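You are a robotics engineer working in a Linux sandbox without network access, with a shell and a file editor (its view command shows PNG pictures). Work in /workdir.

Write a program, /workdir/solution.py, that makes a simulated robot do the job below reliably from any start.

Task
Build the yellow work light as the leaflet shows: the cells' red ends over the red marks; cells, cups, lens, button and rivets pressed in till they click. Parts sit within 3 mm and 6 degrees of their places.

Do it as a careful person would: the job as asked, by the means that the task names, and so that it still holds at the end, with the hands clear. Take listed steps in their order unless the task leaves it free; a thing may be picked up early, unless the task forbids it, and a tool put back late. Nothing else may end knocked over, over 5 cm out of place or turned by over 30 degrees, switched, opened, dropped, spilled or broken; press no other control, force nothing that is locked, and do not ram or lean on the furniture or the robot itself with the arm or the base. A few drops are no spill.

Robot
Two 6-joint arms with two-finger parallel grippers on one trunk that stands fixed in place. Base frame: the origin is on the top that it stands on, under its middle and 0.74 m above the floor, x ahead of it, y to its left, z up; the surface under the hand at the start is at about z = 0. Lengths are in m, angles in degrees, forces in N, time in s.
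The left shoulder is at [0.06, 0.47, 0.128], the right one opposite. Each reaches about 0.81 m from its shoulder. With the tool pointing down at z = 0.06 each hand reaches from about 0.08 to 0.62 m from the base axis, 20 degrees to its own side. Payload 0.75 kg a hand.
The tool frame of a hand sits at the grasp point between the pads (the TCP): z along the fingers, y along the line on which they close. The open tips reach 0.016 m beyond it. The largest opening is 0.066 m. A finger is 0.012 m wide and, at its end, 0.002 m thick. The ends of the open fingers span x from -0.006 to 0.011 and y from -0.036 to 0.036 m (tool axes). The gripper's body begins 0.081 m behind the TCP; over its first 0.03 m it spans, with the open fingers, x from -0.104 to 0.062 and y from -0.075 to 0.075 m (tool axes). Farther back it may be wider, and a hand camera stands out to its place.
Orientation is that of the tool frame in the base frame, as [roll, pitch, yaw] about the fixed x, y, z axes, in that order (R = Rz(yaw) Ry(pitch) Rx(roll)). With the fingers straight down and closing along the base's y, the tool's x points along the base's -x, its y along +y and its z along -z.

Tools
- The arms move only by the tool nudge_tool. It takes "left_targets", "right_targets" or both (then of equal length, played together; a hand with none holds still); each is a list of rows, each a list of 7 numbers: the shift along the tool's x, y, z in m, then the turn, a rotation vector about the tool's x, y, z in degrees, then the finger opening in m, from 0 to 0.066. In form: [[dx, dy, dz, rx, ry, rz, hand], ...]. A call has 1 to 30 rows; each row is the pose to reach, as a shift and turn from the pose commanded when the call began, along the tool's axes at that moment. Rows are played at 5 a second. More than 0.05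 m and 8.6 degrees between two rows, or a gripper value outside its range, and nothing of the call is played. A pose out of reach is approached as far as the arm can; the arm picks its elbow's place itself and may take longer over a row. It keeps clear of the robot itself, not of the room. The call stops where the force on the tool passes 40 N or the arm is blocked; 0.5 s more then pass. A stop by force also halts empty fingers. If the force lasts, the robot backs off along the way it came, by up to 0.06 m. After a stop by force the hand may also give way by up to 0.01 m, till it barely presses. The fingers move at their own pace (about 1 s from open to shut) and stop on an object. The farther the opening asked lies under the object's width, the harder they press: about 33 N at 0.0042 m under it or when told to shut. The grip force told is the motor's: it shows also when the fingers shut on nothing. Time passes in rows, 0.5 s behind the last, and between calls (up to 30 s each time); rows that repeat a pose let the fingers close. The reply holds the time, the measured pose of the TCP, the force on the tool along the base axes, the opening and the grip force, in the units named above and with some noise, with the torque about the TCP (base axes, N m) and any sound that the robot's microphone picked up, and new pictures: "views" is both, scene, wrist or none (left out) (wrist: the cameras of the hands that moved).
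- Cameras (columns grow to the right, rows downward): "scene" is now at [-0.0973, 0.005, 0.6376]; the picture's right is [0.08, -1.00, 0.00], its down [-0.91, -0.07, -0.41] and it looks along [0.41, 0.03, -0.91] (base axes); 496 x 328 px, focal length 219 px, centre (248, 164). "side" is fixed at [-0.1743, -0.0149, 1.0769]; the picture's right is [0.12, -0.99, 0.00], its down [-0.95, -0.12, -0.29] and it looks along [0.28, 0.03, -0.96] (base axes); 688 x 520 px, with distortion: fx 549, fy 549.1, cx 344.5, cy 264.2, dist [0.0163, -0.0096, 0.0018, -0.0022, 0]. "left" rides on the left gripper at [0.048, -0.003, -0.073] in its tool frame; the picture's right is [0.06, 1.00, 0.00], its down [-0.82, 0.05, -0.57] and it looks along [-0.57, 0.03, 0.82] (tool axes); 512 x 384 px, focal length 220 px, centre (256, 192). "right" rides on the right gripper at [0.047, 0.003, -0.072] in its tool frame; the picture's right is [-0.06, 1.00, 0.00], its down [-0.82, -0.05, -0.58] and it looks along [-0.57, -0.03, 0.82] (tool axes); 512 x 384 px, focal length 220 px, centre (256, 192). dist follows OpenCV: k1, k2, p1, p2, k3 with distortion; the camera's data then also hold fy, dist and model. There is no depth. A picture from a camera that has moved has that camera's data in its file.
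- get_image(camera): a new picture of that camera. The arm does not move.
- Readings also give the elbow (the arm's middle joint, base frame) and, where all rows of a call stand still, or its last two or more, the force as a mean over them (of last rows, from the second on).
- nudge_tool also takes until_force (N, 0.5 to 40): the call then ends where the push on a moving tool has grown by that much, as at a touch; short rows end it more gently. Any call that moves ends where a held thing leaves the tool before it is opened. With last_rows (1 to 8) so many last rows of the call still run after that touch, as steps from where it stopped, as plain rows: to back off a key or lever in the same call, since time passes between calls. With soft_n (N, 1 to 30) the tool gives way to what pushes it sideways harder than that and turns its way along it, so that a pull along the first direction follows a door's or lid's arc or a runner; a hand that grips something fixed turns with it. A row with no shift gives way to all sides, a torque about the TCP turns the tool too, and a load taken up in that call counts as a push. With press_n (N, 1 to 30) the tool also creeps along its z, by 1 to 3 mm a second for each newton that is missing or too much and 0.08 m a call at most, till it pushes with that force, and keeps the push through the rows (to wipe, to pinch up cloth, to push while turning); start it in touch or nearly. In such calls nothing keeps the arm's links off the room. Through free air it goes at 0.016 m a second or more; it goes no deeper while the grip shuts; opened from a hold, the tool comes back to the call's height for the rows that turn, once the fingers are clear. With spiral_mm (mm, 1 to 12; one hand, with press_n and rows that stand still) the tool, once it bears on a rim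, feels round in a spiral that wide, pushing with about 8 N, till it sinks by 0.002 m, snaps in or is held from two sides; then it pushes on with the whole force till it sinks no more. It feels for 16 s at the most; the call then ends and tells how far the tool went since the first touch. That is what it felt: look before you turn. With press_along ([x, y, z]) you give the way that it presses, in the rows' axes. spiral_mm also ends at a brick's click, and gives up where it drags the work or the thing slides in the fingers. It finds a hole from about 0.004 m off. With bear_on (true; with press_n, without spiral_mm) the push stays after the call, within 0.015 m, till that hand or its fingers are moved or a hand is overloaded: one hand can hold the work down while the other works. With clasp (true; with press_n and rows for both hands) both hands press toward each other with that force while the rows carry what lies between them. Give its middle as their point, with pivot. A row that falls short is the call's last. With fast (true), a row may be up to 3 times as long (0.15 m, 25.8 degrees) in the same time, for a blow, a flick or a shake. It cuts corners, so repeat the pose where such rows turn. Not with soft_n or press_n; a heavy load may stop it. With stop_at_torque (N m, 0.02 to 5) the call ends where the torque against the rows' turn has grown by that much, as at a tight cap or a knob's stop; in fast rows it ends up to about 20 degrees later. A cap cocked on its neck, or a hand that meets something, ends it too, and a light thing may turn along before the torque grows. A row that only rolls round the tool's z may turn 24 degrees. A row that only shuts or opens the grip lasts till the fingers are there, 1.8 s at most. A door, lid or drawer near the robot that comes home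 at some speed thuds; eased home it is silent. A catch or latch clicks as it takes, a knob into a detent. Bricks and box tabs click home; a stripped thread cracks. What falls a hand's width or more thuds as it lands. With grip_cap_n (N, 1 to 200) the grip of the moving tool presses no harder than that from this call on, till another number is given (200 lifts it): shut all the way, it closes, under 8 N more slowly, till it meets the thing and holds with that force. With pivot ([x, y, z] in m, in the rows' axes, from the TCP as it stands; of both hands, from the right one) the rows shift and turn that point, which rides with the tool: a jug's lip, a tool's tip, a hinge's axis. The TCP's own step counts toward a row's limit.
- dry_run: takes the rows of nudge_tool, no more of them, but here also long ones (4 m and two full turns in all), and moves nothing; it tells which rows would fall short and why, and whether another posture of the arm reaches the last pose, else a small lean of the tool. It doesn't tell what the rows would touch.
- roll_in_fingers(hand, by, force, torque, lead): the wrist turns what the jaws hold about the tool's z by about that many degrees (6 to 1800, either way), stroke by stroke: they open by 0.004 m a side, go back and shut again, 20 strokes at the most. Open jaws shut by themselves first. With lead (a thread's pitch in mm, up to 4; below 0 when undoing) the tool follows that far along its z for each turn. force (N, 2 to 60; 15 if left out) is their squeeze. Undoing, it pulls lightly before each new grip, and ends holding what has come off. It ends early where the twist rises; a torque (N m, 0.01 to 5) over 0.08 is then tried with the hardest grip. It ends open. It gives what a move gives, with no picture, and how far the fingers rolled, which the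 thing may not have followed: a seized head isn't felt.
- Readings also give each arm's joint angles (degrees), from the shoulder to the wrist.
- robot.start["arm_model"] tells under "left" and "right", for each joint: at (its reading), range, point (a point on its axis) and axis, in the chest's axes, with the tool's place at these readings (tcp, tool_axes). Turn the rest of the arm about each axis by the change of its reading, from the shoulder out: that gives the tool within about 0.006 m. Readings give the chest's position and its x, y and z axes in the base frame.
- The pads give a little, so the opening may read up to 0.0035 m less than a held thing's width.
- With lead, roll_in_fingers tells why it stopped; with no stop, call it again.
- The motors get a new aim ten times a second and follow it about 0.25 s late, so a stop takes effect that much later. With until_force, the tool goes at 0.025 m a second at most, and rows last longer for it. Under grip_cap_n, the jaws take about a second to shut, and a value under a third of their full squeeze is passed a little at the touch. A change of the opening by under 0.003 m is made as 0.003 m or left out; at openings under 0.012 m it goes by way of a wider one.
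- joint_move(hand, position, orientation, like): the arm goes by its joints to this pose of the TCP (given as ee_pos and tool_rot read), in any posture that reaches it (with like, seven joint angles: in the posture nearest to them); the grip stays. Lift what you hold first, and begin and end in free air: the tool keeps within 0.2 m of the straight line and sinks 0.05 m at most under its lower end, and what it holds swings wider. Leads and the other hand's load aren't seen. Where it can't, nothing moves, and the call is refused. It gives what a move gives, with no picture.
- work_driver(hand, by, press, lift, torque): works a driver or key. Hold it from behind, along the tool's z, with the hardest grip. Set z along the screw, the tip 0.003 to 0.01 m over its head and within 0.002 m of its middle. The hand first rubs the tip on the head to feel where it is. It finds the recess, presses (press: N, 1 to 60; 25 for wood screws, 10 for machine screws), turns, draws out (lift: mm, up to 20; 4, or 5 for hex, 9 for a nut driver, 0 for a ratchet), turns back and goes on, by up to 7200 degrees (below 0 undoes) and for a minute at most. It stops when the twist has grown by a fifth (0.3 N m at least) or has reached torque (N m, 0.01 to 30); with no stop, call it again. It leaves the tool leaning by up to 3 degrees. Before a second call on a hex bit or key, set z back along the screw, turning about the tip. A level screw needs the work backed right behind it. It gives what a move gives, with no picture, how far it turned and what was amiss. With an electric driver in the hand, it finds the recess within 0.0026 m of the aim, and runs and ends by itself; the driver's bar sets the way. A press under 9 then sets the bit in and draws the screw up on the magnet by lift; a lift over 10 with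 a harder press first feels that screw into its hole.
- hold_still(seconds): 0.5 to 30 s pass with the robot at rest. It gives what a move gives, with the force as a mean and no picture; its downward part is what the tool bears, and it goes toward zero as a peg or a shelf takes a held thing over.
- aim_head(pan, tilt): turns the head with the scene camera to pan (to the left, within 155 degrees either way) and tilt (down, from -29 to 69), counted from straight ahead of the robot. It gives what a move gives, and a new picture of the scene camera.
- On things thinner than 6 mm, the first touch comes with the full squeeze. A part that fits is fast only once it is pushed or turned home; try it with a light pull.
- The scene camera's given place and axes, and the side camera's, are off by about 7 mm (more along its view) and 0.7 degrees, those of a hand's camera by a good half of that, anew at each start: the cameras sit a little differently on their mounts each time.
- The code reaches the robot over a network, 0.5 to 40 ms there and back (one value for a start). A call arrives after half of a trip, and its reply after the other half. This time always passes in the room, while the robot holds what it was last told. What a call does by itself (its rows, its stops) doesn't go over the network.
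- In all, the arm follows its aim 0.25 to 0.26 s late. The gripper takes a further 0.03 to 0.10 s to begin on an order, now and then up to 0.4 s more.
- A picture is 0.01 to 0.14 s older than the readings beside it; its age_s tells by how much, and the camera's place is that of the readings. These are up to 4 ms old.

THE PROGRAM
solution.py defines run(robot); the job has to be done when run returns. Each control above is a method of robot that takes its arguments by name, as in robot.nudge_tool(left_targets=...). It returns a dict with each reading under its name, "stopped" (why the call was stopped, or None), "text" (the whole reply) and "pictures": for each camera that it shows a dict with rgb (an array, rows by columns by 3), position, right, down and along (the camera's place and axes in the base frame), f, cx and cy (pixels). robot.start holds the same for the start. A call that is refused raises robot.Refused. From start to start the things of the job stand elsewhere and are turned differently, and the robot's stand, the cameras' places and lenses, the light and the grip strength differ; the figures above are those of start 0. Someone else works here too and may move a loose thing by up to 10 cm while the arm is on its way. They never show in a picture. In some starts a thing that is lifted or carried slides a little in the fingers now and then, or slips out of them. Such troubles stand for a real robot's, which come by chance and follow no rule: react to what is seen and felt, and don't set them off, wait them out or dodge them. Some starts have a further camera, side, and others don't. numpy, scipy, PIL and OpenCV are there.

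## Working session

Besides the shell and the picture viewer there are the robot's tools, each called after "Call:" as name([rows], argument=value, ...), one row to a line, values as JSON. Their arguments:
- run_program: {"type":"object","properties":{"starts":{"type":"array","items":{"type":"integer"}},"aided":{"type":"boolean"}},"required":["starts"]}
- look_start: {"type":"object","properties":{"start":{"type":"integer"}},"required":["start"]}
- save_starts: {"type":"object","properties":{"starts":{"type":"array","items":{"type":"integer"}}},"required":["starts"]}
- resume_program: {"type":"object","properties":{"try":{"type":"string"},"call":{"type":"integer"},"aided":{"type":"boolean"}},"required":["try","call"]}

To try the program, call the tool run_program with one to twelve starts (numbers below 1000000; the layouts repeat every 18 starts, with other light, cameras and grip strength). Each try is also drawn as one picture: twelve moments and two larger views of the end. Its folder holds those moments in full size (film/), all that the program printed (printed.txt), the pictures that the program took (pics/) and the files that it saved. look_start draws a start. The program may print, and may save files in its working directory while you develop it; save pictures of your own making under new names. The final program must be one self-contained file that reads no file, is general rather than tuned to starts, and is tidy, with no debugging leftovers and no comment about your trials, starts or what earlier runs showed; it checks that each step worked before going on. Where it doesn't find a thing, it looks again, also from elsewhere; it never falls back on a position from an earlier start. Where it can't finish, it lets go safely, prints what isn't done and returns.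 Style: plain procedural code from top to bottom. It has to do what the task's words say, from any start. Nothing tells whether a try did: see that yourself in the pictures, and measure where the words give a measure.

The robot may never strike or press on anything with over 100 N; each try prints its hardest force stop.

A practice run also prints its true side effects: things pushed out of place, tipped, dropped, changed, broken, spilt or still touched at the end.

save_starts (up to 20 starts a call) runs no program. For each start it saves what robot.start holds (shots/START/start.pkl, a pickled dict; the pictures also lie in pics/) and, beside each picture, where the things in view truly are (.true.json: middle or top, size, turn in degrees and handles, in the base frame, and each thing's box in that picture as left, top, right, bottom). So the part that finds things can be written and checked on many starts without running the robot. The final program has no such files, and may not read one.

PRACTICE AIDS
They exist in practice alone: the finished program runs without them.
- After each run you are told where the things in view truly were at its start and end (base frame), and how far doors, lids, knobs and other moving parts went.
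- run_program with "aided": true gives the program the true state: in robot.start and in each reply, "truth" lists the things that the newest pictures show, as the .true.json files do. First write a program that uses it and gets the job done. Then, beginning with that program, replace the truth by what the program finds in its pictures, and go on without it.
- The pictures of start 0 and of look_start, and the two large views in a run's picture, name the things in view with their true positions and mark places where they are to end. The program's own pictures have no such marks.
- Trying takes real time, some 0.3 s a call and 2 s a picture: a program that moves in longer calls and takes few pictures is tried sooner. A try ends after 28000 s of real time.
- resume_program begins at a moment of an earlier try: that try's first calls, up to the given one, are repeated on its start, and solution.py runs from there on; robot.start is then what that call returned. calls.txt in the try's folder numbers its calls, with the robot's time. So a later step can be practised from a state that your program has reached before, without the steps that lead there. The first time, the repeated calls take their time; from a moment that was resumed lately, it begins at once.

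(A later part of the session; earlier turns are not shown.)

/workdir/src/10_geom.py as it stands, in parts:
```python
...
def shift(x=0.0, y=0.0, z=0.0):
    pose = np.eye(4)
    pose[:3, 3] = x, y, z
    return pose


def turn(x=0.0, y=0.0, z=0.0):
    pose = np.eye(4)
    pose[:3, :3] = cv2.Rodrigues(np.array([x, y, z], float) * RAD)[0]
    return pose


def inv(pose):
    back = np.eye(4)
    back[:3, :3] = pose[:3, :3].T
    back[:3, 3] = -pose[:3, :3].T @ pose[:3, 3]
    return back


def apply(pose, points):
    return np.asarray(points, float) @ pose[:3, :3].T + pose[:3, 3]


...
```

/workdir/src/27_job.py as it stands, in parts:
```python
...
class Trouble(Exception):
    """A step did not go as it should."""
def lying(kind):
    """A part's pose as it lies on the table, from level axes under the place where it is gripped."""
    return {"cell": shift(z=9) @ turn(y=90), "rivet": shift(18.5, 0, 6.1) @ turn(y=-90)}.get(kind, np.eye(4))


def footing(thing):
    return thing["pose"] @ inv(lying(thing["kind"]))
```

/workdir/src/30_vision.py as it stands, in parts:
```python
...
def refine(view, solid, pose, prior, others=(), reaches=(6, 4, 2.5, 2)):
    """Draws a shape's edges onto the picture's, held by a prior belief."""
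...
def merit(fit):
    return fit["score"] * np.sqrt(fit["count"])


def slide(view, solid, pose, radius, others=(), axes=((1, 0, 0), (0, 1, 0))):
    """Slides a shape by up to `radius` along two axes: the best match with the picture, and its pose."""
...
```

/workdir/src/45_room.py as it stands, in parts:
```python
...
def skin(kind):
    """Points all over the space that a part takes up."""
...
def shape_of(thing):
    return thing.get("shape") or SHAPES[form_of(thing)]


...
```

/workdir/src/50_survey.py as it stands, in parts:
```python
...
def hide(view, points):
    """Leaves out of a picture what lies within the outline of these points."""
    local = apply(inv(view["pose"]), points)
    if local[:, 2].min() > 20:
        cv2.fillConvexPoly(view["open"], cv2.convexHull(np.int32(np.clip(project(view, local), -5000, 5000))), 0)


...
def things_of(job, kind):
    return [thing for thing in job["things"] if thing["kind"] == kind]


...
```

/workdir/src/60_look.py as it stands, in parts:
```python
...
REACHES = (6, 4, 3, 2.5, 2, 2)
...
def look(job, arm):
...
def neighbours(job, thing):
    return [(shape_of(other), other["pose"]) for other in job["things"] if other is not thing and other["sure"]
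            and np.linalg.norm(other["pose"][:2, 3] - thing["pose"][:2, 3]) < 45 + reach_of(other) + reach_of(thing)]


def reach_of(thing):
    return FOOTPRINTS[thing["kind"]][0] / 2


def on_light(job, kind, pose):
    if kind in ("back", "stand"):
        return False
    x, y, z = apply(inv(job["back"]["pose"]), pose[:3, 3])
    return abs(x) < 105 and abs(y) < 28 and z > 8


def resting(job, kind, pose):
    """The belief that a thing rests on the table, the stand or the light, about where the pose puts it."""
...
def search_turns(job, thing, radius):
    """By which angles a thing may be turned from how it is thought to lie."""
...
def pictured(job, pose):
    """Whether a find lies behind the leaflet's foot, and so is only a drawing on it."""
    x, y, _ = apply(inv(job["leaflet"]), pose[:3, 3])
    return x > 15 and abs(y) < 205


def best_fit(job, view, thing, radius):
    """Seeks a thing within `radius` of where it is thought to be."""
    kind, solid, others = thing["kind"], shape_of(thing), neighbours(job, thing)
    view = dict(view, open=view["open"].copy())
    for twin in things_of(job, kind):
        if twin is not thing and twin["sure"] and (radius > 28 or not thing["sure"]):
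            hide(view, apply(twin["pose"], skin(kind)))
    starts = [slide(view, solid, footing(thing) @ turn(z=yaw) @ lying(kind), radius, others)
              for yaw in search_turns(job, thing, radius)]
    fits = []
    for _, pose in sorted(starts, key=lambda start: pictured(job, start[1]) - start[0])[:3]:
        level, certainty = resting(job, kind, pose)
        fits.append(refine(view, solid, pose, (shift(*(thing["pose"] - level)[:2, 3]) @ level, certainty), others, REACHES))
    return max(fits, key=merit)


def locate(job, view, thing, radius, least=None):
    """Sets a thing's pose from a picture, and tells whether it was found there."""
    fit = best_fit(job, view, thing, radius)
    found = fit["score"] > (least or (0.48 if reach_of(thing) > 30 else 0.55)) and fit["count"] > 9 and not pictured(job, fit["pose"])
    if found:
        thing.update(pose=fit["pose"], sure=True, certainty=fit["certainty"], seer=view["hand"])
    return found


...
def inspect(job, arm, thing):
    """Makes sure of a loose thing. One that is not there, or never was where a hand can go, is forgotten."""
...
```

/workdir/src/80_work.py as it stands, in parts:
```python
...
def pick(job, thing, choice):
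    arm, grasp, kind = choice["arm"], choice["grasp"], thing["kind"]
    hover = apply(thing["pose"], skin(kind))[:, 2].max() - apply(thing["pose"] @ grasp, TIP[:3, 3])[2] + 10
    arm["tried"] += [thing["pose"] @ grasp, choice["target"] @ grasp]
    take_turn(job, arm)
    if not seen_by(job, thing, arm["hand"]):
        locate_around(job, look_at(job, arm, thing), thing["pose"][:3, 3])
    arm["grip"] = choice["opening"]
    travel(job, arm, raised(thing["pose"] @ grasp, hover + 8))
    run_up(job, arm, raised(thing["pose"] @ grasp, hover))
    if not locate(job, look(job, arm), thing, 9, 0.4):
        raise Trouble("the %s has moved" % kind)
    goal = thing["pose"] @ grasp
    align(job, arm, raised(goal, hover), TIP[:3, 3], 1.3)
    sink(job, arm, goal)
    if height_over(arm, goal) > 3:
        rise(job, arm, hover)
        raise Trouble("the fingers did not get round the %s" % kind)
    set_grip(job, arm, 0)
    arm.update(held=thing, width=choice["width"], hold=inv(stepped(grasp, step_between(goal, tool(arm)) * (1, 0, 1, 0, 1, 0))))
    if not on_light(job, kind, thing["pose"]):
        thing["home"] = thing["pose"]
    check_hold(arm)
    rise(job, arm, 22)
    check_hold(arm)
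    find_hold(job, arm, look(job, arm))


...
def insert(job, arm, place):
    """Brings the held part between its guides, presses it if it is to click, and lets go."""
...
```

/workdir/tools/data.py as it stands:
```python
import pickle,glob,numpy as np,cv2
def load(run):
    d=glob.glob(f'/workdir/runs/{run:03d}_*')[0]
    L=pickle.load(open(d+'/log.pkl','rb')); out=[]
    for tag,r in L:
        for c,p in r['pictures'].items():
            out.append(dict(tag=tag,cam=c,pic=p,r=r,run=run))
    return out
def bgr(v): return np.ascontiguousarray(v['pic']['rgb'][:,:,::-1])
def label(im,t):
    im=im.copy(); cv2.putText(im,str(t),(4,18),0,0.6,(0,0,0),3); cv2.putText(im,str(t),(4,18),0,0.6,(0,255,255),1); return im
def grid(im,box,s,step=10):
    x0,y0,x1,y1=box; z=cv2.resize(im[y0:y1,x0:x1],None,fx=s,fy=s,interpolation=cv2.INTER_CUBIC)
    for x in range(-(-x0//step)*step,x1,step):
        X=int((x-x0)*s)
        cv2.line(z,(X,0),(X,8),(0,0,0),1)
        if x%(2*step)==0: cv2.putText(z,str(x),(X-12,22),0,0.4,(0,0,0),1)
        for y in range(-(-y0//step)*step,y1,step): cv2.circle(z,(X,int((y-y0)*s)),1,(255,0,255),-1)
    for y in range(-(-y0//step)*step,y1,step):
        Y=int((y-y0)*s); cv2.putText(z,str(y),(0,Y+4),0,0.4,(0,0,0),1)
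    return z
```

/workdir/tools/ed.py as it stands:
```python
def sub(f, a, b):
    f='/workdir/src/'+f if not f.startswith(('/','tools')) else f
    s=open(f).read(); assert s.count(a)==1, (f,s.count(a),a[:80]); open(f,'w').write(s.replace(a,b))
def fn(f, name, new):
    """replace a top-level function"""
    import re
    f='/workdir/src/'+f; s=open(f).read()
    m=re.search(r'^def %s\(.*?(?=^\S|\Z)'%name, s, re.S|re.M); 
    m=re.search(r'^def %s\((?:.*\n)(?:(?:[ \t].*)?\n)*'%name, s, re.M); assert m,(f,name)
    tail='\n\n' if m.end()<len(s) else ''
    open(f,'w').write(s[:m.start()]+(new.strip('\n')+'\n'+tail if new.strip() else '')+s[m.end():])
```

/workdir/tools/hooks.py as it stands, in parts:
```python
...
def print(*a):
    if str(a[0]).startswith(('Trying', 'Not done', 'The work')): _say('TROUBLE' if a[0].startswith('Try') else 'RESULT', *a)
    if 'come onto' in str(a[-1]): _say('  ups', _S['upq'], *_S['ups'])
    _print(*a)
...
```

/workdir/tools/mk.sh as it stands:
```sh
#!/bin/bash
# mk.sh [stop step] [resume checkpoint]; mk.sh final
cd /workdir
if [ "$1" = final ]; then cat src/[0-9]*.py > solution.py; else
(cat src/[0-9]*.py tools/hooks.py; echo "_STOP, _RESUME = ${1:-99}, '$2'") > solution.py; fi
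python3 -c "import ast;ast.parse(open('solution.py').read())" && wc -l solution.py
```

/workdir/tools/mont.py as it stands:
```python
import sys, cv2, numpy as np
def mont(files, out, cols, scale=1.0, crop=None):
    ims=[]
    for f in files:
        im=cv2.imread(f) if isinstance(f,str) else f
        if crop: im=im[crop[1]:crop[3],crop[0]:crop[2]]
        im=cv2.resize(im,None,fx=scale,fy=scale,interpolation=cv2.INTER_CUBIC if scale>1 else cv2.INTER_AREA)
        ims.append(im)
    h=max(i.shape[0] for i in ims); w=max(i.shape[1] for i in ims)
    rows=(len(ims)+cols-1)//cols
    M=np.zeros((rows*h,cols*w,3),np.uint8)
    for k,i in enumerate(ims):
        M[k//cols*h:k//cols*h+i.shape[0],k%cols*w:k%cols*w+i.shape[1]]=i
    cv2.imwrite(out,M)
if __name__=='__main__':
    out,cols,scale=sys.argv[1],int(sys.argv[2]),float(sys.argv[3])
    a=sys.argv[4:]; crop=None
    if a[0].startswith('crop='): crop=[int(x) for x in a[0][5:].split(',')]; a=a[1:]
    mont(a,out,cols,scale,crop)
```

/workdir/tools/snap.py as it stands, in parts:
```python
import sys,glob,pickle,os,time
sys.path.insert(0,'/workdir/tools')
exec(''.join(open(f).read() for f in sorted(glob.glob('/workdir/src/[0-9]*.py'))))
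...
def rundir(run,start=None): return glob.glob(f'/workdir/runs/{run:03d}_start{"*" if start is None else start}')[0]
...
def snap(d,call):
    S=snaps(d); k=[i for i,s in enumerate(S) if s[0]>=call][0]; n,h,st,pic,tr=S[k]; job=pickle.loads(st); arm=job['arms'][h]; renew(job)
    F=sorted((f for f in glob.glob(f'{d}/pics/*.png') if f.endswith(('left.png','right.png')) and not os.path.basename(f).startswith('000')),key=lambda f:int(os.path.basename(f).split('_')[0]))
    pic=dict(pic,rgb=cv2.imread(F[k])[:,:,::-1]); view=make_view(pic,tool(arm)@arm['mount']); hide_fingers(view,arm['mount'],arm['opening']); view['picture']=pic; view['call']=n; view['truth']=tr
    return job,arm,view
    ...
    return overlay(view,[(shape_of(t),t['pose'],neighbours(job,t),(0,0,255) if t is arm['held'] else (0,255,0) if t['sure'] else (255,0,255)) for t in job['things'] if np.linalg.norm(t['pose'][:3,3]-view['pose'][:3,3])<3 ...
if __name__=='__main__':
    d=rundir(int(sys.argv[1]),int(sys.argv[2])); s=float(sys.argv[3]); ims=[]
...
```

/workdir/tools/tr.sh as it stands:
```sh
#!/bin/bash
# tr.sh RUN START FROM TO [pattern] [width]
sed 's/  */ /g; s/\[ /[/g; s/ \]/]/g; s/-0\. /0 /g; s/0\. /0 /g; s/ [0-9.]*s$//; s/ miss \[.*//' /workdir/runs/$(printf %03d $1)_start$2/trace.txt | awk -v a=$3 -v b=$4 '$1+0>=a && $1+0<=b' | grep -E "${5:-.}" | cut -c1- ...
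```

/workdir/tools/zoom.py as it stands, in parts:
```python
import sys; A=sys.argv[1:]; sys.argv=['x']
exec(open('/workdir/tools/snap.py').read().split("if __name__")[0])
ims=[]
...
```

```bash
cd /workdir; rm -rf src_029; cp -r src src_029; python3 - <<'E'
exec(open('/workdir/tools/ed.py').read())
fn('60_look.py','best_fit','''def best_fit(job, view, thing, radius):
    """Seeks a thing within `radius` of where it is thought to be, and a long one that fits ill also along its length."""
    kind, solid, others = thing["kind"], shape_of(thing), neighbours(job, thing)
    view = dict(view, open=view["open"].copy())
    for twin in things_of(job, kind):
        if twin is not thing and twin["sure"] and (radius > 28 or not thing["sure"]):
            hide(view, apply(twin["pose"], skin(kind)))

    def best_from(footings, radius):
        starts, fits = [slide(view, solid, foot @ lying(kind), radius, others) for foot in footings], []
        for _, pose in sorted(starts, key=lambda start: pictured(job, start[1]) - start[0])[:3]:
            level, certainty = resting(job, kind, pose)
            fits.append(refine(view, solid, pose, (shift(*(thing["pose"] - level)[:2, 3]) @ level, certainty), others, REACHES))
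        return max(fits, key=merit)

    fit = best_from([footing(thing) @ turn(z=yaw) for yaw in search_turns(job, thing, radius)], radius)
    if reach_of(thing) > 30 and fit["score"] < 0.85 and not on_light(job, kind, thing["pose"]):
        foot = fit["pose"] @ inv(lying(kind))
        along = best_from([foot @ shift(x) for x in np.linspace(-0.6, 0.6, 10) * min(2 * reach_of(thing), 150)], 10)
        if along["score"] > max(fit["score"] + 0.08, 0.7) and merit(along) > 1.15 * merit(fit):
            return along
    return fit
''')
sub('80_work.py','''    if not locate(job, look(job, arm), thing, 9, 0.4):
        raise Trouble("the %s has moved" % kind)
''','''    before = thing["pose"]
    if not locate(job, look(job, arm), thing, 9, 0.4) or np.linalg.norm((thing["pose"] - before)[:2, 3]) > 20:
        raise Trouble("the %s has moved" % kind)
''')
E
cat > exp/lengthwise.py <<'E'
import sys,re
sys.path.insert(0,'/workdir/tools')
exec(open('/workdir/tools/snap.py').read().split("if __name__")[0])
new=best_fit
src=open('/workdir/src_029/60_look.py').read()
g=dict(globals()); exec(src[src.index('def best_fit'):src.index('def locate(')],g); old=g['best_fit']
rng=np.random.default_rng(0)
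for start in map(int,sys.argv[1:]):
    d=rundir(29,start)
    for line in open(d+'/trace.txt'):
        m=re.match(r'\s*(\d+)\s+\d+\s+fit (\w+) r(\d+) s([\d.]+) n(\d+) step \[(.*?)\] at \[(.*?)\]',line)
        if not m or m[2] not in ('cell','strip','lens','front','back') or int(m[3]) not in (9,28): continue
        call_,kind,radius=int(m[1]),m[2],int(m[3]); at=np.array(m[7].split(),float)
        if kind=='back' and radius!=9: continue
        job,arm,view=snap(d,call_); view['hand']=arm['hand']
        T=things_of(job,kind)
        if not T: continue
        t=min(T,key=lambda t:np.linalg.norm(footing(t)[:2,3]-at[:2]))
        if not t['sure']: continue
        p0=t['pose']; o=old(job,view,t,radius); n=new(job,view,t,radius)
        s='%d %d %-5s r%-2d s%.2f'%(start,call_,kind,radius,o['score'])
        if np.linalg.norm((o['pose']-n['pose'])[:3,3])>0.5: s+=' CHANGED %.0f s%.2f'%(np.linalg.norm((o['pose']-n['pose'])[:3,3]),n['score'])
        ref=n['pose']; thr=0.4 if radius==9 else 0.48
        for x in (rng.uniform(15,45)*rng.choice((-1,1)),rng.uniform(45,95)*rng.choice((-1,1))):
            t['pose']=ref@inv(lying(kind))@shift(x,rng.uniform(-4,4))@lying(kind)
            r=[]
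            for f in (old,new):
                z=f(job,view,t,radius); e=np.linalg.norm((z['pose']-ref)[:3,3]); moved=np.linalg.norm((z['pose']-t['pose'])[:2,3])
                r.append('none' if z['score']<thr or z['count']<9 else 'ok' if e<3 else 'moved' if radius==9 and moved>20 and f is new else 'BAD%.2f'%z['score'])
            s+=' | %3.0f %s>%s'%(x,*r)
        print(s,flush=True)
E
(OMP_NUM_THREADS=1 python3 exp/lengthwise.py 130 129 128 127 126 125 > /tmp/l1.txt 2>&1 &  OMP_NUM_THREADS=1 python3 exp/lengthwise.py 119 120 121 122 123 124 > /tmp/l2.txt 2>&1; wait); cat /tmp/l1.txt /tmp/l2.txt | wc -l; grep -h -E "CHANGED|>BAD|Error" /tmp/l1.txt /tmp/l2.txt; cat /tmp/l1.txt /tmp/l2.txt | grep -o -E "[A-Za-z]+[0-9.]*>[A-Za-z]+" | sed 's/[0-9.]*>/>/' | sort | uniq -c
```

```text
123
130 342 lens  r9  s0.34 CHANGED 71 s0.95 | -42 BAD0.59>ok | -76 BAD0.47>ok
130 346 lens  r28 s0.50 CHANGED 50 s0.94 | -39 BAD0.66>ok | -89 BAD0.57>ok
130 350 lens  r9  s0.49 CHANGED 43 s0.92 |  20 BAD0.66>ok | -85 BAD0.45>ok
130 364 lens  r28 s0.70 |  27 ok>ok | -50 BAD0.63>BAD0.81
125 161 lens  r28 s0.87 |  30 ok>ok |  91 none>BAD0.83
125 383 lens  r9  s0.29 CHANGED 64 s0.78 |  40 BAD0.54>ok |  86 none>ok
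125 387 lens  r28 s0.36 CHANGED 61 s0.94 | -20 ok>ok | -83 none>ok
121 428 lens  r9  s0.79 | -15 BAD0.70>BAD0.70 | -49 BAD0.52>ok
123 380 lens  r28 s0.67 | -32 BAD0.62>BAD0.87 | -85 none>BAD0.87
124 372 lens  r28 s0.79 | -44 BAD0.53>BAD0.53 |  66 BAD0.54>BAD0.54
      5 BAD>BAD
      2 BAD>moved
    116 BAD>ok
      2 none>BAD
      2 none>moved
     21 none>none
     72 none>ok
     26 ok>ok
```

```bash
cd /workdir; tools/tr.sh 29 123 370 400 "lens" 150; tools/tr.sh 29 125 155 165 "lens" 150;  tools/tr.sh 29 124 365 385 "lens" 150; H=384 python3 tools/snap.py 29 123 1.5 380 383; cp v/a.png v/b.png;  H=384 python3 tools/snap.py 29 125 1.5 161 387
```

```text
378 676 STEP 9 lens
380 680 fit lens r28 s0.67 n95 step [-0.7 1. 0.3 -0.1 -0.1 -0.1] at [367.9 -8.3 -0.9 91.6]
380 680 inspect lens True
380 680 plan lens cost 5.6 right open 47 tool [368.9 -42.8 20.9 -180 0 -88.4] -> [213.4 36.3 67. -180 0.1 150.6]
383 688 fit lens r9 s0.88 n117 step [-1. 0.3 1.9 0 0.9 0.2] at [367.7 -9.3 1. 91.8]
161 312 fit lens r28 s0.87 n86 step [1.2 -4.1 0.6 0.1 0.4 0.6] at [427.1 108.1 1.2 113.5]
369 657 STEP 9 lens
372 667 fit lens r28 s0.79 n113 step [1.9 0.3 0.1 0 -0.1 0.5] at [446.6 4.9 0.3 78.]
372 667 inspect lens True
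372 667 plan lens cost 6.8 right open 47 tool [438.9 -31.2 23.3 -179.9 10.1 -102.] -> [255.1 31.7 67.5 179.9 10.2 -15.2]
375 677 fit lens r28 s0.84 n116 step [-1.8 -0.2 1.3 0.1 -0.1 -0.2] at [446.4 3.1 1.7 77.8]
379 687 fit lens r9 s0.93 n116 step [0 -1.3 -0.2 0 0.9 -0.2] at [447.7 2.8 1.5 77.6]
```

View /workdir/v/b.png

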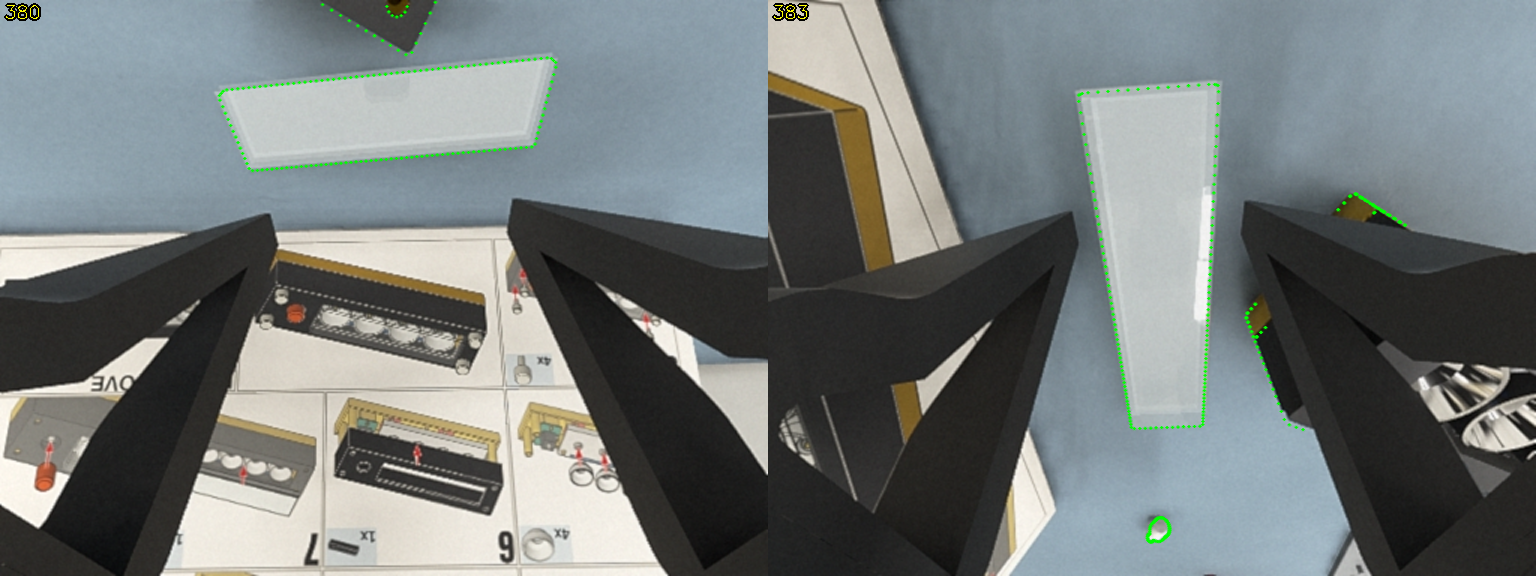

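```bash
cd /workdir; cat > tools/tri.sh <<'E'
#!/bin/bash
# tri.sh RUN : troubles of a batch
for d in /workdir/runs/$(printf %03d $1)_start*; do echo "== ${d##*_}"; grep -E "TROUBLE|TEXT|CRASH|inspect.*False|level False|Not done" $d/trace.txt | grep -v -E "heard: snap|since the first touch" | cut -c1-150; done
E
chmod +x tools/tri.sh; tools/mk.sh
```

```text
2193 solution.py
```

Call:
run_program(starts=[131,132,133,134,135,136,137,138,139,140,141,142], aided=true)

```text
start 131: the program ran to its end; ended at 1152 s after 698 calls; force stops 0; side effects: none; picture: runs/030_start131/film.png
truly, at the start (base frame, m): work light back middle [0.293, 0.061, 0.022], turned -94.0 degrees; switch board middle [0.197, 0.463, 0.012], turned -99.0 degrees; lamp strip middle [0.147, 0.064, 0.006], turned -96.0 degrees; work light front middle [0.389, -0.186, 0.017], turned -103.0 degrees; lithium cell middle [0.208, 0.153, 0.009], turned -89.0 degrees; lithium cell middle [0.377, 0.212, 0.009], turned -35.0 degrees; beam cup middle [0.182, -0.161, 0.008], turned -24.0 degrees; beam cup middle [0.518, -0.264, 0.008], turned -129.0 degrees; beam cup middle [0.208, -0.295, 0.008], turned 109.0 degrees; beam cup middle [0.283, -0.097, 0.008], turned -121.0 degrees; bar lens middle [0.4, 0.021, 0.006], turned 54.0 degrees; rubber button middle [0.474, 0.35, 0.009], turned 174.0 degrees; push rivet middle [0.085, 0.093, 0.006], turned 127.0 degrees; push rivet middle [0.423, 0.142, 0.006], turned -15.0 degrees; push rivet middle [0.441, 0.21, 0.006], turned -60.0 degrees; push rivet middle [0.121, 0.277, 0.006], turned -104.0 degrees
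truly, at the end (base frame, m): work light back middle [0.23, -0.027, 0.022], turned -150.0 degrees; switch board middle [0.165, -0.064, 0.034], turned 31.0 degrees; lamp strip middle [0.244, -0.019, 0.025], turned -150.0 degrees; work light front middle [0.23, -0.027, 0.031], turned -150.0 degrees; lithium cell middle [0.281, 0.002, 0.013], turned -150.0 degrees; lithium cell middle [0.217, -0.034, 0.014], turned -150.0 degrees; beam cup middle [0.259, -0.01, 0.036], turned -55.0 degrees; beam cup middle [0.2, -0.044, 0.036], turned 172.0 degrees; beam cup middle [0.289, 0.007, 0.036], turned 94.0 degrees; beam cup middle [0.23, -0.027, 0.036], turned -135.0 degrees; bar lens middle [0.244, -0.019, 0.051], turned -150.0 degrees; rubber button middle [0.165, -0.064, 0.049], turned 39.0 degrees; push rivet middle [0.322, 0.004, 0.046], turned 63.0 degrees; push rivet middle [0.156, -0.092, 0.046], turned 79.0 degrees; push rivet middle [0.137, -0.059, 0.046], turned 60.0 degrees; push rivet middle [0.303, 0.037, 0.046], turned 30.0 degrees
The work light is built.
651  1152 END cpu 42

start 132: the program ran to its end; ended at 1152 s after 667 calls; force stops 0; side effects: none; picture: runs/030_start132/film.png
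truly, at the start (base frame, m): work light back middle [0.309, 0.009, 0.022], turned -50.0 degrees; switch board middle [0.474, 0.373, 0.012], turned 173.0 degrees; lamp strip middle [0.289, -0.254, 0.006], turned 149.0 degrees; work light front middle [0.485, -0.17, 0.017], turned 94.0 degrees; lithium cell middle [0.248, 0.436, 0.009], turned 168.0 degrees; lithium cell middle [0.136, 0.139, 0.009], turned 26.0 degrees; beam cup middle [0.392, -0.162, 0.008], turned -89.0 degrees; beam cup middle [0.134, -0.027, 0.008], turned 122.0 degrees; beam cup middle [0.401, -0.242, 0.008], turned -171.0 degrees; beam cup middle [0.449, -0.348, 0.008], turned 142.0 degrees; bar lens middle [0.473, 0.037, 0.006], turned 69.0 degrees; rubber button middle [0.289, 0.516, 0.009], turned 12.0 degrees; push rivet middle [0.448, 0.261, 0.006], turned 45.0 degrees; push rivet middle [0.49, 0.26, 0.006], turned 21.0 degrees; push rivet middle [0.459, 0.188, 0.006], turned 98.0 degrees; push rivet middle [0.328, 0.32, 0.012], turned 121.0 degrees
truly, at the end (base frame, m): work light back middle [0.235, 0.04, 0.022], turned -16.0 degrees; switch board middle [0.306, 0.021, 0.034], turned -16.0 degrees; lamp strip middle [0.219, 0.045, 0.025], turned -16.0 degrees; work light front middle [0.235, 0.04, 0.031], turned -16.0 degrees; lithium cell middle [0.178, 0.056, 0.013], turned -16.0 degrees; lithium cell middle [0.248, 0.036, 0.013], turned -15.0 degrees; beam cup middle [0.268, 0.032, 0.036], turned -135.0 degrees; beam cup middle [0.235, 0.041, 0.036], turned 152.0 degrees; beam cup middle [0.202, 0.05, 0.036], turned -52.0 degrees; beam cup middle [0.17, 0.059, 0.036], turned -68.0 degrees; bar lens middle [0.219, 0.045, 0.051], turned 164.0 degrees; rubber button middle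 [0.306, 0.021, 0.049], turned -19.0 degrees; push rivet middle [0.148, 0.084, 0.046], turned 175.0 degrees; push rivet middle [0.322, -0.004, 0.046], turned 16.0 degrees; push rivet middle [0.333, 0.033, 0.046], turned 32.0 degrees; push rivet middle [0.137, 0.048, 0.046], turned 140.0 degrees
Trying again: the cell is not in the fingers
Trying again: stopped in row 1 (left hand): the held thing left the tool; the commanded pose is now the measured one
Trying again: the switch has moved
The work light is built.
649  1152 END cpu 41

start 133: the program ran to its end; ended at 1201 s after 819 calls; force stops 0; side effects: none; picture: runs/030_start133/film.png
truly, at the start (base frame, m): work light back middle [0.271, 0.1, 0.022], turned -79.0 degrees; switch board middle [0.214, 0.513, 0.012], turned -101.0 degrees; lamp strip middle [0.193, -0.239, 0.006], turned 79.0 degrees; work light front middle [0.337, -0.293, 0.017], turned -95.0 degrees; lithium cell middle [0.363, 0.368, 0.009], turned -86.0 degrees; lithium cell middle [0.123, 0.083, 0.009], turned 56.0 degrees; beam cup middle [0.143, -0.076, 0.008], turned 143.0 degrees; beam cup middle [0.18, 0.048, 0.008], turned 86.0 degrees; beam cup middle [0.193, 0.098, 0.008], turned 91.0 degrees; beam cup middle [0.241, -0.046, 0.008], turned -95.0 degrees; bar lens middle [0.434, 0.161, 0.006], turned 76.0 degrees; rubber button middle [0.052, 0.285, 0.009], turned -69.0 degrees; push rivet middle [0.317, 0.242, 0.006], turned 23.0 degrees; push rivet middle [0.218, 0.397, 0.012], turned -3.0 degrees; push rivet middle [0.123, 0.023, 0.006], turned 157.0 degrees; push rivet middle [0.413, 0.265, 0.006], turned 64.0 degrees
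truly, at the end (base frame, m): work light back middle [0.274, 0.098, 0.022], turned -79.0 degrees; switch board middle [0.289, 0.026, 0.034], turned 101.0 degrees; lamp strip middle [0.272, 0.114, 0.025], turned -79.0 degrees; work light front middle [0.275, 0.098, 0.031], turned -79.0 degrees; lithium cell middle [0.263, 0.156, 0.013], turned -79.0 degrees; lithium cell middle [0.277, 0.084, 0.014], turned -79.0 degrees; beam cup middle [0.262, 0.164, 0.036], turned -41.0 degrees; beam cup middle [0.275, 0.098, 0.036], turned 112.0 degrees; beam cup middle [0.268, 0.131, 0.036], turned -123.0 degrees; beam cup middle [0.281, 0.064, 0.036], turned -99.0 degrees; bar lens middle [0.272, 0.115, 0.051], turned 101.0 degrees; rubber button middle [0.289, 0.026, 0.049], turned -63.0 degrees; push rivet middle [0.237, 0.188, 0.046], turned 101.0 degrees; push rivet middle [0.312, 0.007, 0.046], turned 14.0 degrees; push rivet middle [0.275, 0.0, 0.046], turned -130.0 degrees; push rivet middle [0.274, 0.196, 0.046], turned 78.0 degrees
Trying again: the switch has moved
The work light is built.
667  1201 END cpu 58

start 134: the program ran to its end; ended at 1193 s after 780 calls; force stops 0; side effects: none; picture: runs/030_start134/film.png
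truly, at the start (base frame, m): work light back middle [0.336, -0.081, 0.022], turned -104.0 degrees; switch board middle [0.436, -0.148, 0.012], turned -9.0 degrees; lamp strip middle [0.318, -0.482, 0.006], turned -7.0 degrees; work light front middle [0.494, -0.32, 0.017], turned -85.0 degrees; lithium cell middle [0.425, 0.046, 0.009], turned 74.0 degrees; lithium cell middle [0.41, 0.189, 0.009], turned -106.0 degrees; beam cup middle [0.485, 0.003, 0.008], turned -22.0 degrees; beam cup middle [0.119, -0.19, 0.008], turned -67.0 degrees; beam cup middle [0.291, -0.312, 0.008], turned 47.0 degrees; beam cup middle [0.215, -0.204, 0.008], turned -113.0 degrees; bar lens middle [0.506, -0.123, 0.006], turned 95.0 degrees; rubber button middle [0.221, 0.365, 0.009], turned 136.0 degrees; push rivet middle [0.178, 0.252, 0.006], turned 168.0 degrees; push rivet middle [0.246, -0.123, 0.006], turned 135.0 degrees; push rivet middle [0.212, -0.011, 0.006], turned 151.0 degrees; push rivet middle [0.136, 0.229, 0.006], turned 52.0 degrees
truly, at the end (base frame, m): work light back middle [0.251, -0.04, 0.022], turned 15.0 degrees; switch board middle [0.323, -0.021, 0.034], turned 16.0 degrees; lamp strip middle [0.235, -0.044, 0.025], turned 15.0 degrees; work light front middle [0.251, -0.04, 0.031], turned 16.0 degrees; lithium cell middle [0.264, -0.037, 0.013], turned 15.0 degrees; beam cup middle [0.284, -0.031, 0.036], turned -39.0 degrees; beam cup middle [0.219, -0.049, 0.036], turned 37.0 degrees; beam cup middle [0.186, -0.058, 0.036], turned -149.0 degrees; beam cup middle [0.251, -0.04, 0.036], turned -130.0 degrees; bar lens middle [0.235, -0.045, 0.051], turned -164.0 degrees; rubber button middle [0.323, -0.021, 0.049], turned -179.0 degrees; push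 rivet middle [0.153, -0.048, 0.046], turned 111.0 degrees; push rivet middle [0.338, 0.003, 0.046], turned 150.0 degrees; push rivet middle [0.163, -0.084, 0.046], turned -137.0 degrees; push rivet middle [0.349, -0.033, 0.046], turned 52.0 degrees; key torch middle [0.284, -0.79, 0.011], turned 71.0 degrees
Trying again: the rivet is not in the fingers
The work light is built.
655  1193 END cpu 43

start 135: the program ran to its end; ended at 1203 s after 668 calls; force stops 0; side effects: none; picture: runs/030_start135/film.png
truly, at the start (base frame, m): work light back middle [0.186, -0.089, 0.022], turned -84.0 degrees; switch board middle [0.022, 0.125, 0.012], turned 158.0 degrees; lamp strip middle [0.121, -0.301, 0.006], turned -152.0 degrees; work light front middle [0.316, -0.476, 0.017], turned 143.0 degrees; lithium cell middle [0.352, 0.326, 0.009], turned 54.0 degrees; lithium cell middle [0.06, 0.221, 0.009], turned 139.0 degrees; beam cup middle [0.335, -0.043, 0.008], turned -149.0 degrees; beam cup middle [0.295, -0.16, 0.008], turned -145.0 degrees; beam cup middle [0.064, -0.188, 0.008], turned 73.0 degrees; beam cup middle [0.491, -0.34, 0.008], turned -77.0 degrees; bar lens middle [0.39, 0.084, 0.006], turned -81.0 degrees; rubber button middle [0.283, -0.085, 0.009], turned 138.0 degrees; push rivet middle [0.252, 0.017, 0.006], turned 47.0 degrees; push rivet middle [0.352, -0.128, 0.006], turned 130.0 degrees; push rivet middle [0.101, -0.034, 0.006], turned 10.0 degrees; push rivet middle [0.281, 0.058, 0.006], turned 21.0 degrees
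truly, at the end (base frame, m): work light back middle [0.187, -0.089, 0.022], turned -84.0 degrees; switch board middle [0.194, -0.163, 0.034], turned -84.0 degrees; lamp strip middle [0.185, -0.072, 0.025], turned -84.0 degrees; work light front middle [0.187, -0.089, 0.031], turned -84.0 degrees; lithium cell middle [0.188, -0.103, 0.013], turned -84.0 degrees; lithium cell middle [0.181, -0.03, 0.013], turned -84.0 degrees; beam cup middle [0.19, -0.123, 0.036], turned -114.0 degrees; beam cup middle [0.183, -0.055, 0.036], turned -109.0 degrees; beam cup middle [0.18, -0.021, 0.036], turned 80.0 degrees; beam cup middle [0.186, -0.089, 0.036], turned 5.0 degrees; bar lens middle [0.185, -0.072, 0.051], turned -84.0 degrees; rubber button middle [0.194, -0.163, 0.049], turned -7.0 degrees; push rivet middle [0.215, -0.183, 0.046], turned 64.0 degrees; push rivet middle [0.177, -0.186, 0.046], turned -82.0 degrees; push rivet middle [0.158, 0.005, 0.046], turned 79.0 degrees; push rivet middle [0.196, 0.008, 0.046], turned 20.0 degrees
Trying again: the cup has moved
Trying again: stopped in row 9 (right hand): the held thing left the tool; the commanded pose is now the measured one
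The work light is built.
667  1204 END cpu 48

start 136: the program ran to its end; ended at 1096 s after 642 calls; force stops 0; side effects: none; picture: runs/030_start136/film.png
truly, at the start (base frame, m): work light back middle [0.335, -0.045, 0.022], turned -93.0 degrees; switch board middle [0.464, 0.26, 0.012], turned -71.0 degrees; lamp strip middle [0.268, -0.268, 0.006], turned -167.0 degrees; work light front middle [0.442, -0.385, 0.017], turned 80.0 degrees; lithium cell middle [0.154, 0.342, 0.009], turned 174.0 degrees; lithium cell middle [0.199, -0.001, 0.009], turned -108.0 degrees; beam cup middle [0.265, -0.13, 0.008], turned -53.0 degrees; beam cup middle [0.402, -0.175, 0.008], turned 106.0 degrees; beam cup middle [0.562, -0.34, 0.008], turned -62.0 degrees; beam cup middle [0.312, -0.394, 0.008], turned -140.0 degrees; bar lens middle [0.407, 0.089, 0.006], turned 85.0 degrees; rubber button middle [0.373, 0.191, 0.009], turned -77.0 degrees; push rivet middle [0.157, 0.062, 0.006], turned -137.0 degrees; push rivet middle [0.178, 0.16, 0.006], turned 166.0 degrees; push rivet middle [0.302, -0.189, 0.006], turned -135.0 degrees; push rivet middle [0.188, -0.173, 0.006], turned 143.0 degrees
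truly, at the end (base frame, m): work light back middle [0.24, -0.036, 0.022], turned 14.0 degrees; switch board middle [0.311, -0.017, 0.034], turned 14.0 degrees; lamp strip middle [0.223, -0.039, 0.025], turned 14.0 degrees; work light front middle [0.24, -0.035, 0.031], turned 14.0 degrees; lithium cell middle [0.253, -0.032, 0.013], turned 14.0 degrees; lithium cell middle [0.182, -0.05, 0.013], turned 14.0 degrees; beam cup middle [0.207, -0.043, 0.036], turned 68.0 degrees; beam cup middle [0.24, -0.035, 0.036], turned 106.0 degrees; beam cup middle [0.273, -0.027, 0.036], turned -32.0 degrees; beam cup middle [0.174, -0.052, 0.036], turned 39.0 degrees; bar lens middle [0.224, -0.04, 0.051], turned 14.0 degrees; rubber button middle [0.311, -0.017, 0.049], turned -18.0 degrees; push rivet middle [0.328, 0.006, 0.046], turned 166.0 degrees; push rivet middle [0.142, -0.041, 0.046], turned -124.0 degrees; push rivet middle [0.337, -0.031, 0.046], turned -34.0 degrees; push rivet middle [0.151, -0.077, 0.046], turned -54.0 degrees
The work light is built.
626  1096 END cpu 39

start 137: the program ran to its end; ended at 1221 s after 720 calls; force stops 0; side effects: none; picture: runs/030_start137/film.png
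truly, at the start (base frame, m): work light back middle [0.338, -0.051, 0.022], turned -85.0 degrees; switch board middle [0.461, 0.312, 0.012], turned 123.0 degrees; lamp strip middle [0.186, -0.275, 0.006], turned 172.0 degrees; work light front middle [0.289, -0.452, 0.017], turned -143.0 degrees; lithium cell middle [0.401, 0.082, 0.009], turned 92.0 degrees; lithium cell middle [0.094, 0.266, 0.009], turned 34.0 degrees; beam cup middle [0.232, -0.004, 0.008], turned 4.0 degrees; beam cup middle [0.177, -0.031, 0.008], turned -150.0 degrees; beam cup middle [0.53, -0.405, 0.008], turned 71.0 degrees; beam cup middle [0.248, -0.151, 0.008], turned -26.0 degrees; bar lens middle [0.472, 0.068, 0.006], turned -87.0 degrees; rubber button middle [0.272, -0.036, 0.009], turned -96.0 degrees; push rivet middle [0.467, -0.092, 0.006], turned 72.0 degrees; push rivet middle [0.126, 0.033, 0.006], turned -105.0 degrees; push rivet middle [0.21, 0.102, 0.006], turned 142.0 degrees; push rivet middle [0.477, 0.2, 0.006], turned 55.0 degrees
truly, at the end (base frame, m): work light back middle [0.232, 0.041, 0.022], turned -13.0 degrees; switch board middle [0.304, 0.024, 0.034], turned 168.0 degrees; lamp strip middle [0.215, 0.045, 0.025], turned -13.0 degrees; work light front middle [0.232, 0.041, 0.031], turned -13.0 degrees; lithium cell middle [0.246, 0.037, 0.013], turned -13.0 degrees; lithium cell middle [0.175, 0.054, 0.013], turned -13.0 degrees; beam cup middle [0.166, 0.057, 0.036], turned 95.0 degrees; beam cup middle [0.232, 0.041, 0.036], turned -118.0 degrees; beam cup middle [0.265, 0.033, 0.036], turned 72.0 degrees; beam cup middle [0.199, 0.049, 0.036], turned 65.0 degrees; bar lens middle [0.215, 0.044, 0.051], turned 167.0 degrees; rubber button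 middle [0.304, 0.024, 0.049], turned -29.0 degrees; push rivet middle [0.33, 0.037, 0.046], turned -26.0 degrees; push rivet middle [0.134, 0.044, 0.046], turned 153.0 degrees; push rivet middle [0.143, 0.081, 0.046], turned 119.0 degrees; push rivet middle [0.321, 0.0, 0.046], turned 47.0 degrees
Trying again: the front has moved
The work light is built.
684  1221 END cpu 45

start 138: the program ran to its end; ended at 1278 s after 714 calls; force stops 0; side effects: none; picture: runs/030_start138/film.png
truly, at the start (base frame, m): work light back middle [0.353, 0.195, 0.022], turned -97.0 degrees; switch board middle [0.423, 0.002, 0.012], turned -27.0 degrees; lamp strip middle [0.335, -0.019, 0.006], turned 86.0 degrees; work light front middle [0.43, -0.2, 0.017], turned -171.0 degrees; lithium cell middle [0.229, 0.545, 0.009], turned 157.0 degrees; lithium cell middle [0.475, 0.285, 0.009], turned 57.0 degrees; beam cup middle [0.176, 0.039, 0.008], turned -48.0 degrees; beam cup middle [0.449, 0.198, 0.008], turned 109.0 degrees; beam cup middle [0.485, -0.035, 0.008], turned 90.0 degrees; beam cup middle [0.257, -0.26, 0.008], turned -178.0 degrees; bar lens middle [0.272, 0.209, 0.006], turned 95.0 degrees; rubber button middle [0.368, 0.495, 0.009], turned 47.0 degrees; push rivet middle [0.424, 0.36, 0.006], turned -151.0 degrees; push rivet middle [0.504, 0.162, 0.006], turned 66.0 degrees; push rivet middle [0.24, 0.064, 0.006], turned 141.0 degrees; push rivet middle [0.465, 0.069, 0.006], turned 106.0 degrees
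truly, at the end (base frame, m): work light back middle [0.244, -0.037, 0.022], turned 15.0 degrees; switch board middle [0.316, -0.019, 0.034], turned 15.0 degrees; lamp strip middle [0.228, -0.042, 0.025], turned 15.0 degrees; work light front middle [0.244, -0.038, 0.031], turned 15.0 degrees; lithium cell middle [0.187, -0.053, 0.013], turned 15.0 degrees; lithium cell middle [0.258, -0.034, 0.013], turned 15.0 degrees; beam cup middle [0.212, -0.047, 0.036], turned -122.0 degrees; beam cup middle [0.244, -0.038, 0.036], turned 126.0 degrees; beam cup middle [0.277, -0.029, 0.036], turned 76.0 degrees; beam cup middle [0.179, -0.056, 0.036], turned -27.0 degrees; bar lens middle [0.228, -0.042, 0.051], turned 15.0 degrees; rubber button middle [0.316, -0.019, 0.049], turned 63.0 degrees; push rivet middle [0.156, -0.081, 0.046], turned -162.0 degrees; push rivet middle [0.342, -0.031, 0.046], turned 45.0 degrees; push rivet middle [0.146, -0.044, 0.046], turned -120.0 degrees; push rivet middle [0.332, 0.006, 0.046], turned 43.0 degrees
The work light is built.
694  1278 END cpu 77

start 139: the program ran to its end; ended at 1175 s after 786 calls; force stops 0; side effects: none; picture: runs/030_start139/film.png
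truly, at the start (base frame, m): work light back middle [0.142, 0.129, 0.022], turned -106.0 degrees; switch board middle [-0.018, 0.191, 0.012], turned 32.0 degrees; lamp strip middle [0.186, -0.163, 0.006], turned -61.0 degrees; work light front middle [0.391, -0.254, 0.017], turned 40.0 degrees; lithium cell middle [0.36, 0.271, 0.009], turned 28.0 degrees; lithium cell middle [0.242, 0.332, 0.014], turned 149.0 degrees; beam cup middle [0.209, -0.393, 0.008], turned 160.0 degrees; beam cup middle [0.252, 0.166, 0.008], turned -151.0 degrees; beam cup middle [0.356, -0.072, 0.008], turned -80.0 degrees; beam cup middle [0.014, -0.088, 0.008], turned 72.0 degrees; bar lens middle [0.335, 0.037, 0.006], turned -155.0 degrees; rubber button middle [-0.018, 0.282, 0.009], turned 97.0 degrees; push rivet middle [0.47, 0.395, 0.006], turned -113.0 degrees; push rivet middle [0.422, 0.229, 0.006], turned 23.0 degrees; push rivet middle [0.345, 0.113, 0.006], turned -61.0 degrees; push rivet middle [0.33, 0.201, 0.006], turned 93.0 degrees
truly, at the end (base frame, m): work light back middle [0.243, 0.036, 0.022], turned -15.0 degrees; switch board middle [0.314, 0.016, 0.034], turned 165.0 degrees; lamp strip middle [0.227, 0.041, 0.025], turned -15.0 degrees; work light front middle [0.243, 0.035, 0.031], turned -15.0 degrees; lithium cell middle [0.257, 0.032, 0.013], turned -15.0 degrees; lithium cell middle [0.186, 0.051, 0.013], turned -15.0 degrees; beam cup middle [0.177, 0.054, 0.036], turned -63.0 degrees; beam cup middle [0.21, 0.045, 0.036], turned 89.0 degrees; beam cup middle [0.276, 0.027, 0.036], turned -144.0 degrees; beam cup middle [0.243, 0.036, 0.036], turned -78.0 degrees; bar lens middle [0.227, 0.04, 0.051], turned -15.0 degrees; rubber button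 middle [0.314, 0.016, 0.049], turned -174.0 degrees; push rivet middle [0.331, -0.008, 0.046], turned -157.0 degrees; push rivet middle [0.156, 0.079, 0.046], turned 118.0 degrees; push rivet middle [0.341, 0.029, 0.046], turned 91.0 degrees; push rivet middle [0.146, 0.043, 0.046], turned 147.0 degrees
Trying again: stopped in row 3 (left hand): the held thing left the tool; the commanded pose is now the measured one
The work light is built.
647  1175 END cpu 40

start 140: the program ran to its end; ended at 1251 s after 702 calls; force stops 0; side effects: none; picture: runs/030_start140/film.png
truly, at the start (base frame, m): work light back middle [0.18, 0.036, 0.022], turned 156.0 degrees; switch board middle [0.434, -0.072, 0.012], turned -84.0 degrees; lamp strip middle [0.067, -0.089, 0.006], turned -175.0 degrees; work light front middle [0.434, -0.365, 0.017], turned -1.0 degrees; lithium cell middle [0.218, 0.43, 0.009], turned -155.0 degrees; lithium cell middle [0.059, 0.191, 0.009], turned -63.0 degrees; beam cup middle [0.268, -0.31, 0.008], turned 106.0 degrees; beam cup middle [0.188, -0.111, 0.008], turned -28.0 degrees; beam cup middle [0.267, -0.228, 0.008], turned 152.0 degrees; beam cup middle [0.213, -0.351, 0.008], turned 17.0 degrees; bar lens middle [0.329, -0.146, 0.006], turned 179.0 degrees; rubber button middle [0.276, 0.157, 0.009], turned -123.0 degrees; push rivet middle [0.323, 0.136, 0.006], turned 13.0 degrees; push rivet middle [0.191, 0.224, 0.012], turned -94.0 degrees; push rivet middle [0.417, 0.05, 0.006], turned 28.0 degrees; push rivet middle [0.396, 0.265, 0.006], turned 124.0 degrees
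truly, at the end (base frame, m): work light back middle [0.237, 0.034, 0.022], turned 165.0 degrees; switch board middle [0.165, 0.053, 0.034], turned -15.0 degrees; lamp strip middle [0.253, 0.03, 0.025], turned 165.0 degrees; work light front middle [0.237, 0.034, 0.031], turned 165.0 degrees; lithium cell middle [0.223, 0.037, 0.013], turned 165.0 degrees; beam cup middle [0.269, 0.025, 0.036], turned 61.0 degrees; beam cup middle [0.204, 0.043, 0.036], turned 61.0 degrees; beam cup middle [0.237, 0.034, 0.036], turned -134.0 degrees; beam cup middle [0.302, 0.017, 0.036], turned -45.0 degrees; bar lens middle [0.254, 0.029, 0.051], turned 165.0 degrees; rubber button middle [0.165, 0.053, 0.049], turned 102.0 degrees; push rivet middle [0.149, 0.077, 0.046], turned -163.0 degrees; push rivet middle [0.334, 0.027, 0.046], turned 43.0 degrees; push rivet middle [0.139, 0.041, 0.046], turned 139.0 degrees; push rivet middle [0.324, -0.01, 0.046], turned 46.0 degrees; parts stand middle [0.234, 0.282, 0.011], turned -95.0 degrees
Trying again: the fingers did not get round the rivet
Trying again: the rivet has moved
The work light is built.
677  1251 END cpu 83

start 141: the program ran to its end; ended at 1251 s after 774 calls; force stops 0; side effects: none; picture: runs/030_start141/film.png
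truly, at the start (base frame, m): work light back middle [0.272, 0.02, 0.022], turned 82.0 degrees; switch board middle [0.081, 0.051, 0.012], turned -157.0 degrees; lamp strip middle [0.111, -0.244, 0.006], turned 138.0 degrees; work light front middle [0.362, -0.214, 0.017], turned -77.0 degrees; lithium cell middle [0.32, 0.201, 0.009], turned -19.0 degrees; lithium cell middle [-0.034, 0.164, 0.009], turned 52.0 degrees; beam cup middle [0.15, -0.077, 0.008], turned 159.0 degrees; beam cup middle [0.275, -0.136, 0.008], turned -131.0 degrees; beam cup middle [0.146, -0.367, 0.008], turned 102.0 degrees; beam cup middle [0.408, -0.38, 0.008], turned 102.0 degrees; bar lens middle [0.372, -0.006, 0.006], turned -88.0 degrees; rubber button middle [0.329, 0.327, 0.009], turned -36.0 degrees; push rivet middle [0.38, 0.2, 0.006], turned 120.0 degrees; push rivet middle [0.189, 0.42, 0.006], turned 29.0 degrees; push rivet middle [0.161, 0.044, 0.006], turned 69.0 degrees; leaflet middle [0.534, -0.047, 0.133], turned -92.0 degrees
truly, at the end (base frame, m): work light back middle [0.235, 0.029, 0.022], turned -29.0 degrees; switch board middle [0.299, -0.008, 0.034], turned 150.0 degrees; lamp strip middle [0.221, 0.037, 0.025], turned -29.0 degrees; work light front middle [0.236, 0.028, 0.031], turned -29.0 degrees; lithium cell middle [0.247, 0.022, 0.013], turned -29.0 degrees; lithium cell middle [0.184, 0.057, 0.014], turned -29.0 degrees; beam cup middle [0.265, 0.012, 0.036], turned -157.0 degrees; beam cup middle [0.235, 0.028, 0.036], turned -42.0 degrees; beam cup middle [0.176, 0.062, 0.036], turned -153.0 degrees; beam cup middle [0.206, 0.045, 0.036], turned -153.0 degrees; bar lens middle [0.221, 0.037, 0.051], turned -29.0 degrees; rubber button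 middle [0.299, -0.008, 0.049], turned -37.0 degrees; push rivet middle [0.328, -0.002, 0.046], turned 76.0 degrees; push rivet middle [0.309, -0.035, 0.046], turned -30.0 degrees; push rivet middle [0.161, 0.092, 0.046], turned 136.0 degrees; push rivet middle [0.142, 0.059, 0.046], turned 117.0 degrees
Trying again: the cell has moved
The work light is built.
697  1251 END cpu 46

start 142: the program ran to its end; ended at 1100 s after 617 calls; force stops 0; side effects: none; picture: runs/030_start142/film.png
truly, at the start (base frame, m): work light back middle [0.286, 0.068, 0.022], turned 158.0 degrees; switch board middle [0.407, 0.203, 0.012], turned 20.0 degrees; lamp strip middle [0.132, -0.101, 0.006], turned 92.0 degrees; work light front middle [0.404, -0.327, 0.017], turned 76.0 degrees; lithium cell middle [0.228, 0.215, 0.015], turned 78.0 degrees; lithium cell middle [0.36, 0.424, 0.009], turned 177.0 degrees; beam cup middle [0.212, -0.035, 0.008], turned 56.0 degrees; beam cup middle [0.355, -0.477, 0.008], turned -22.0 degrees; beam cup middle [0.311, -0.119, 0.008], turned -45.0 degrees; beam cup middle [0.228, -0.249, 0.008], turned -176.0 degrees; bar lens middle [0.447, 0.001, 0.006], turned 78.0 degrees; rubber button middle [0.087, 0.235, 0.009], turned 151.0 degrees; push rivet middle [0.317, 0.258, 0.006], turned 37.0 degrees; push rivet middle [0.396, 0.316, 0.006], turned -19.0 degrees; push rivet middle [0.311, -0.037, 0.006], turned -123.0 degrees; push rivet middle [0.282, 0.375, 0.006], turned 71.0 degrees
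truly, at the end (base frame, m): work light back middle [0.237, 0.032, 0.022], turned -16.0 degrees; switch board middle [0.308, 0.012, 0.034], turned -16.0 degrees; lamp strip middle [0.221, 0.037, 0.025], turned -16.0 degrees; work light front middle [0.237, 0.032, 0.031], turned -16.0 degrees; lithium cell middle [0.18, 0.048, 0.014], turned -15.0 degrees; lithium cell middle [0.25, 0.028, 0.013], turned -16.0 degrees; beam cup middle [0.27, 0.023, 0.036], turned 116.0 degrees; beam cup middle [0.204, 0.042, 0.036], turned 128.0 degrees; beam cup middle [0.237, 0.033, 0.036], turned -91.0 degrees; beam cup middle [0.171, 0.051, 0.036], turned -72.0 degrees; bar lens middle [0.22, 0.037, 0.051], turned 164.0 degrees; rubber button middle [0.308, 0.012, 0.049], turned -135.0 degrees; push rivet middle [0.324, -0.012, 0.046], turned 36.0 degrees; push rivet middle [0.334, 0.025, 0.046], turned 75.0 degrees; push rivet middle [0.139, 0.04, 0.046], turned 119.0 degrees; push rivet middle [0.15, 0.077, 0.046], turned 119.0 degrees
The work light is built.
617  1100 END cpu 36
```

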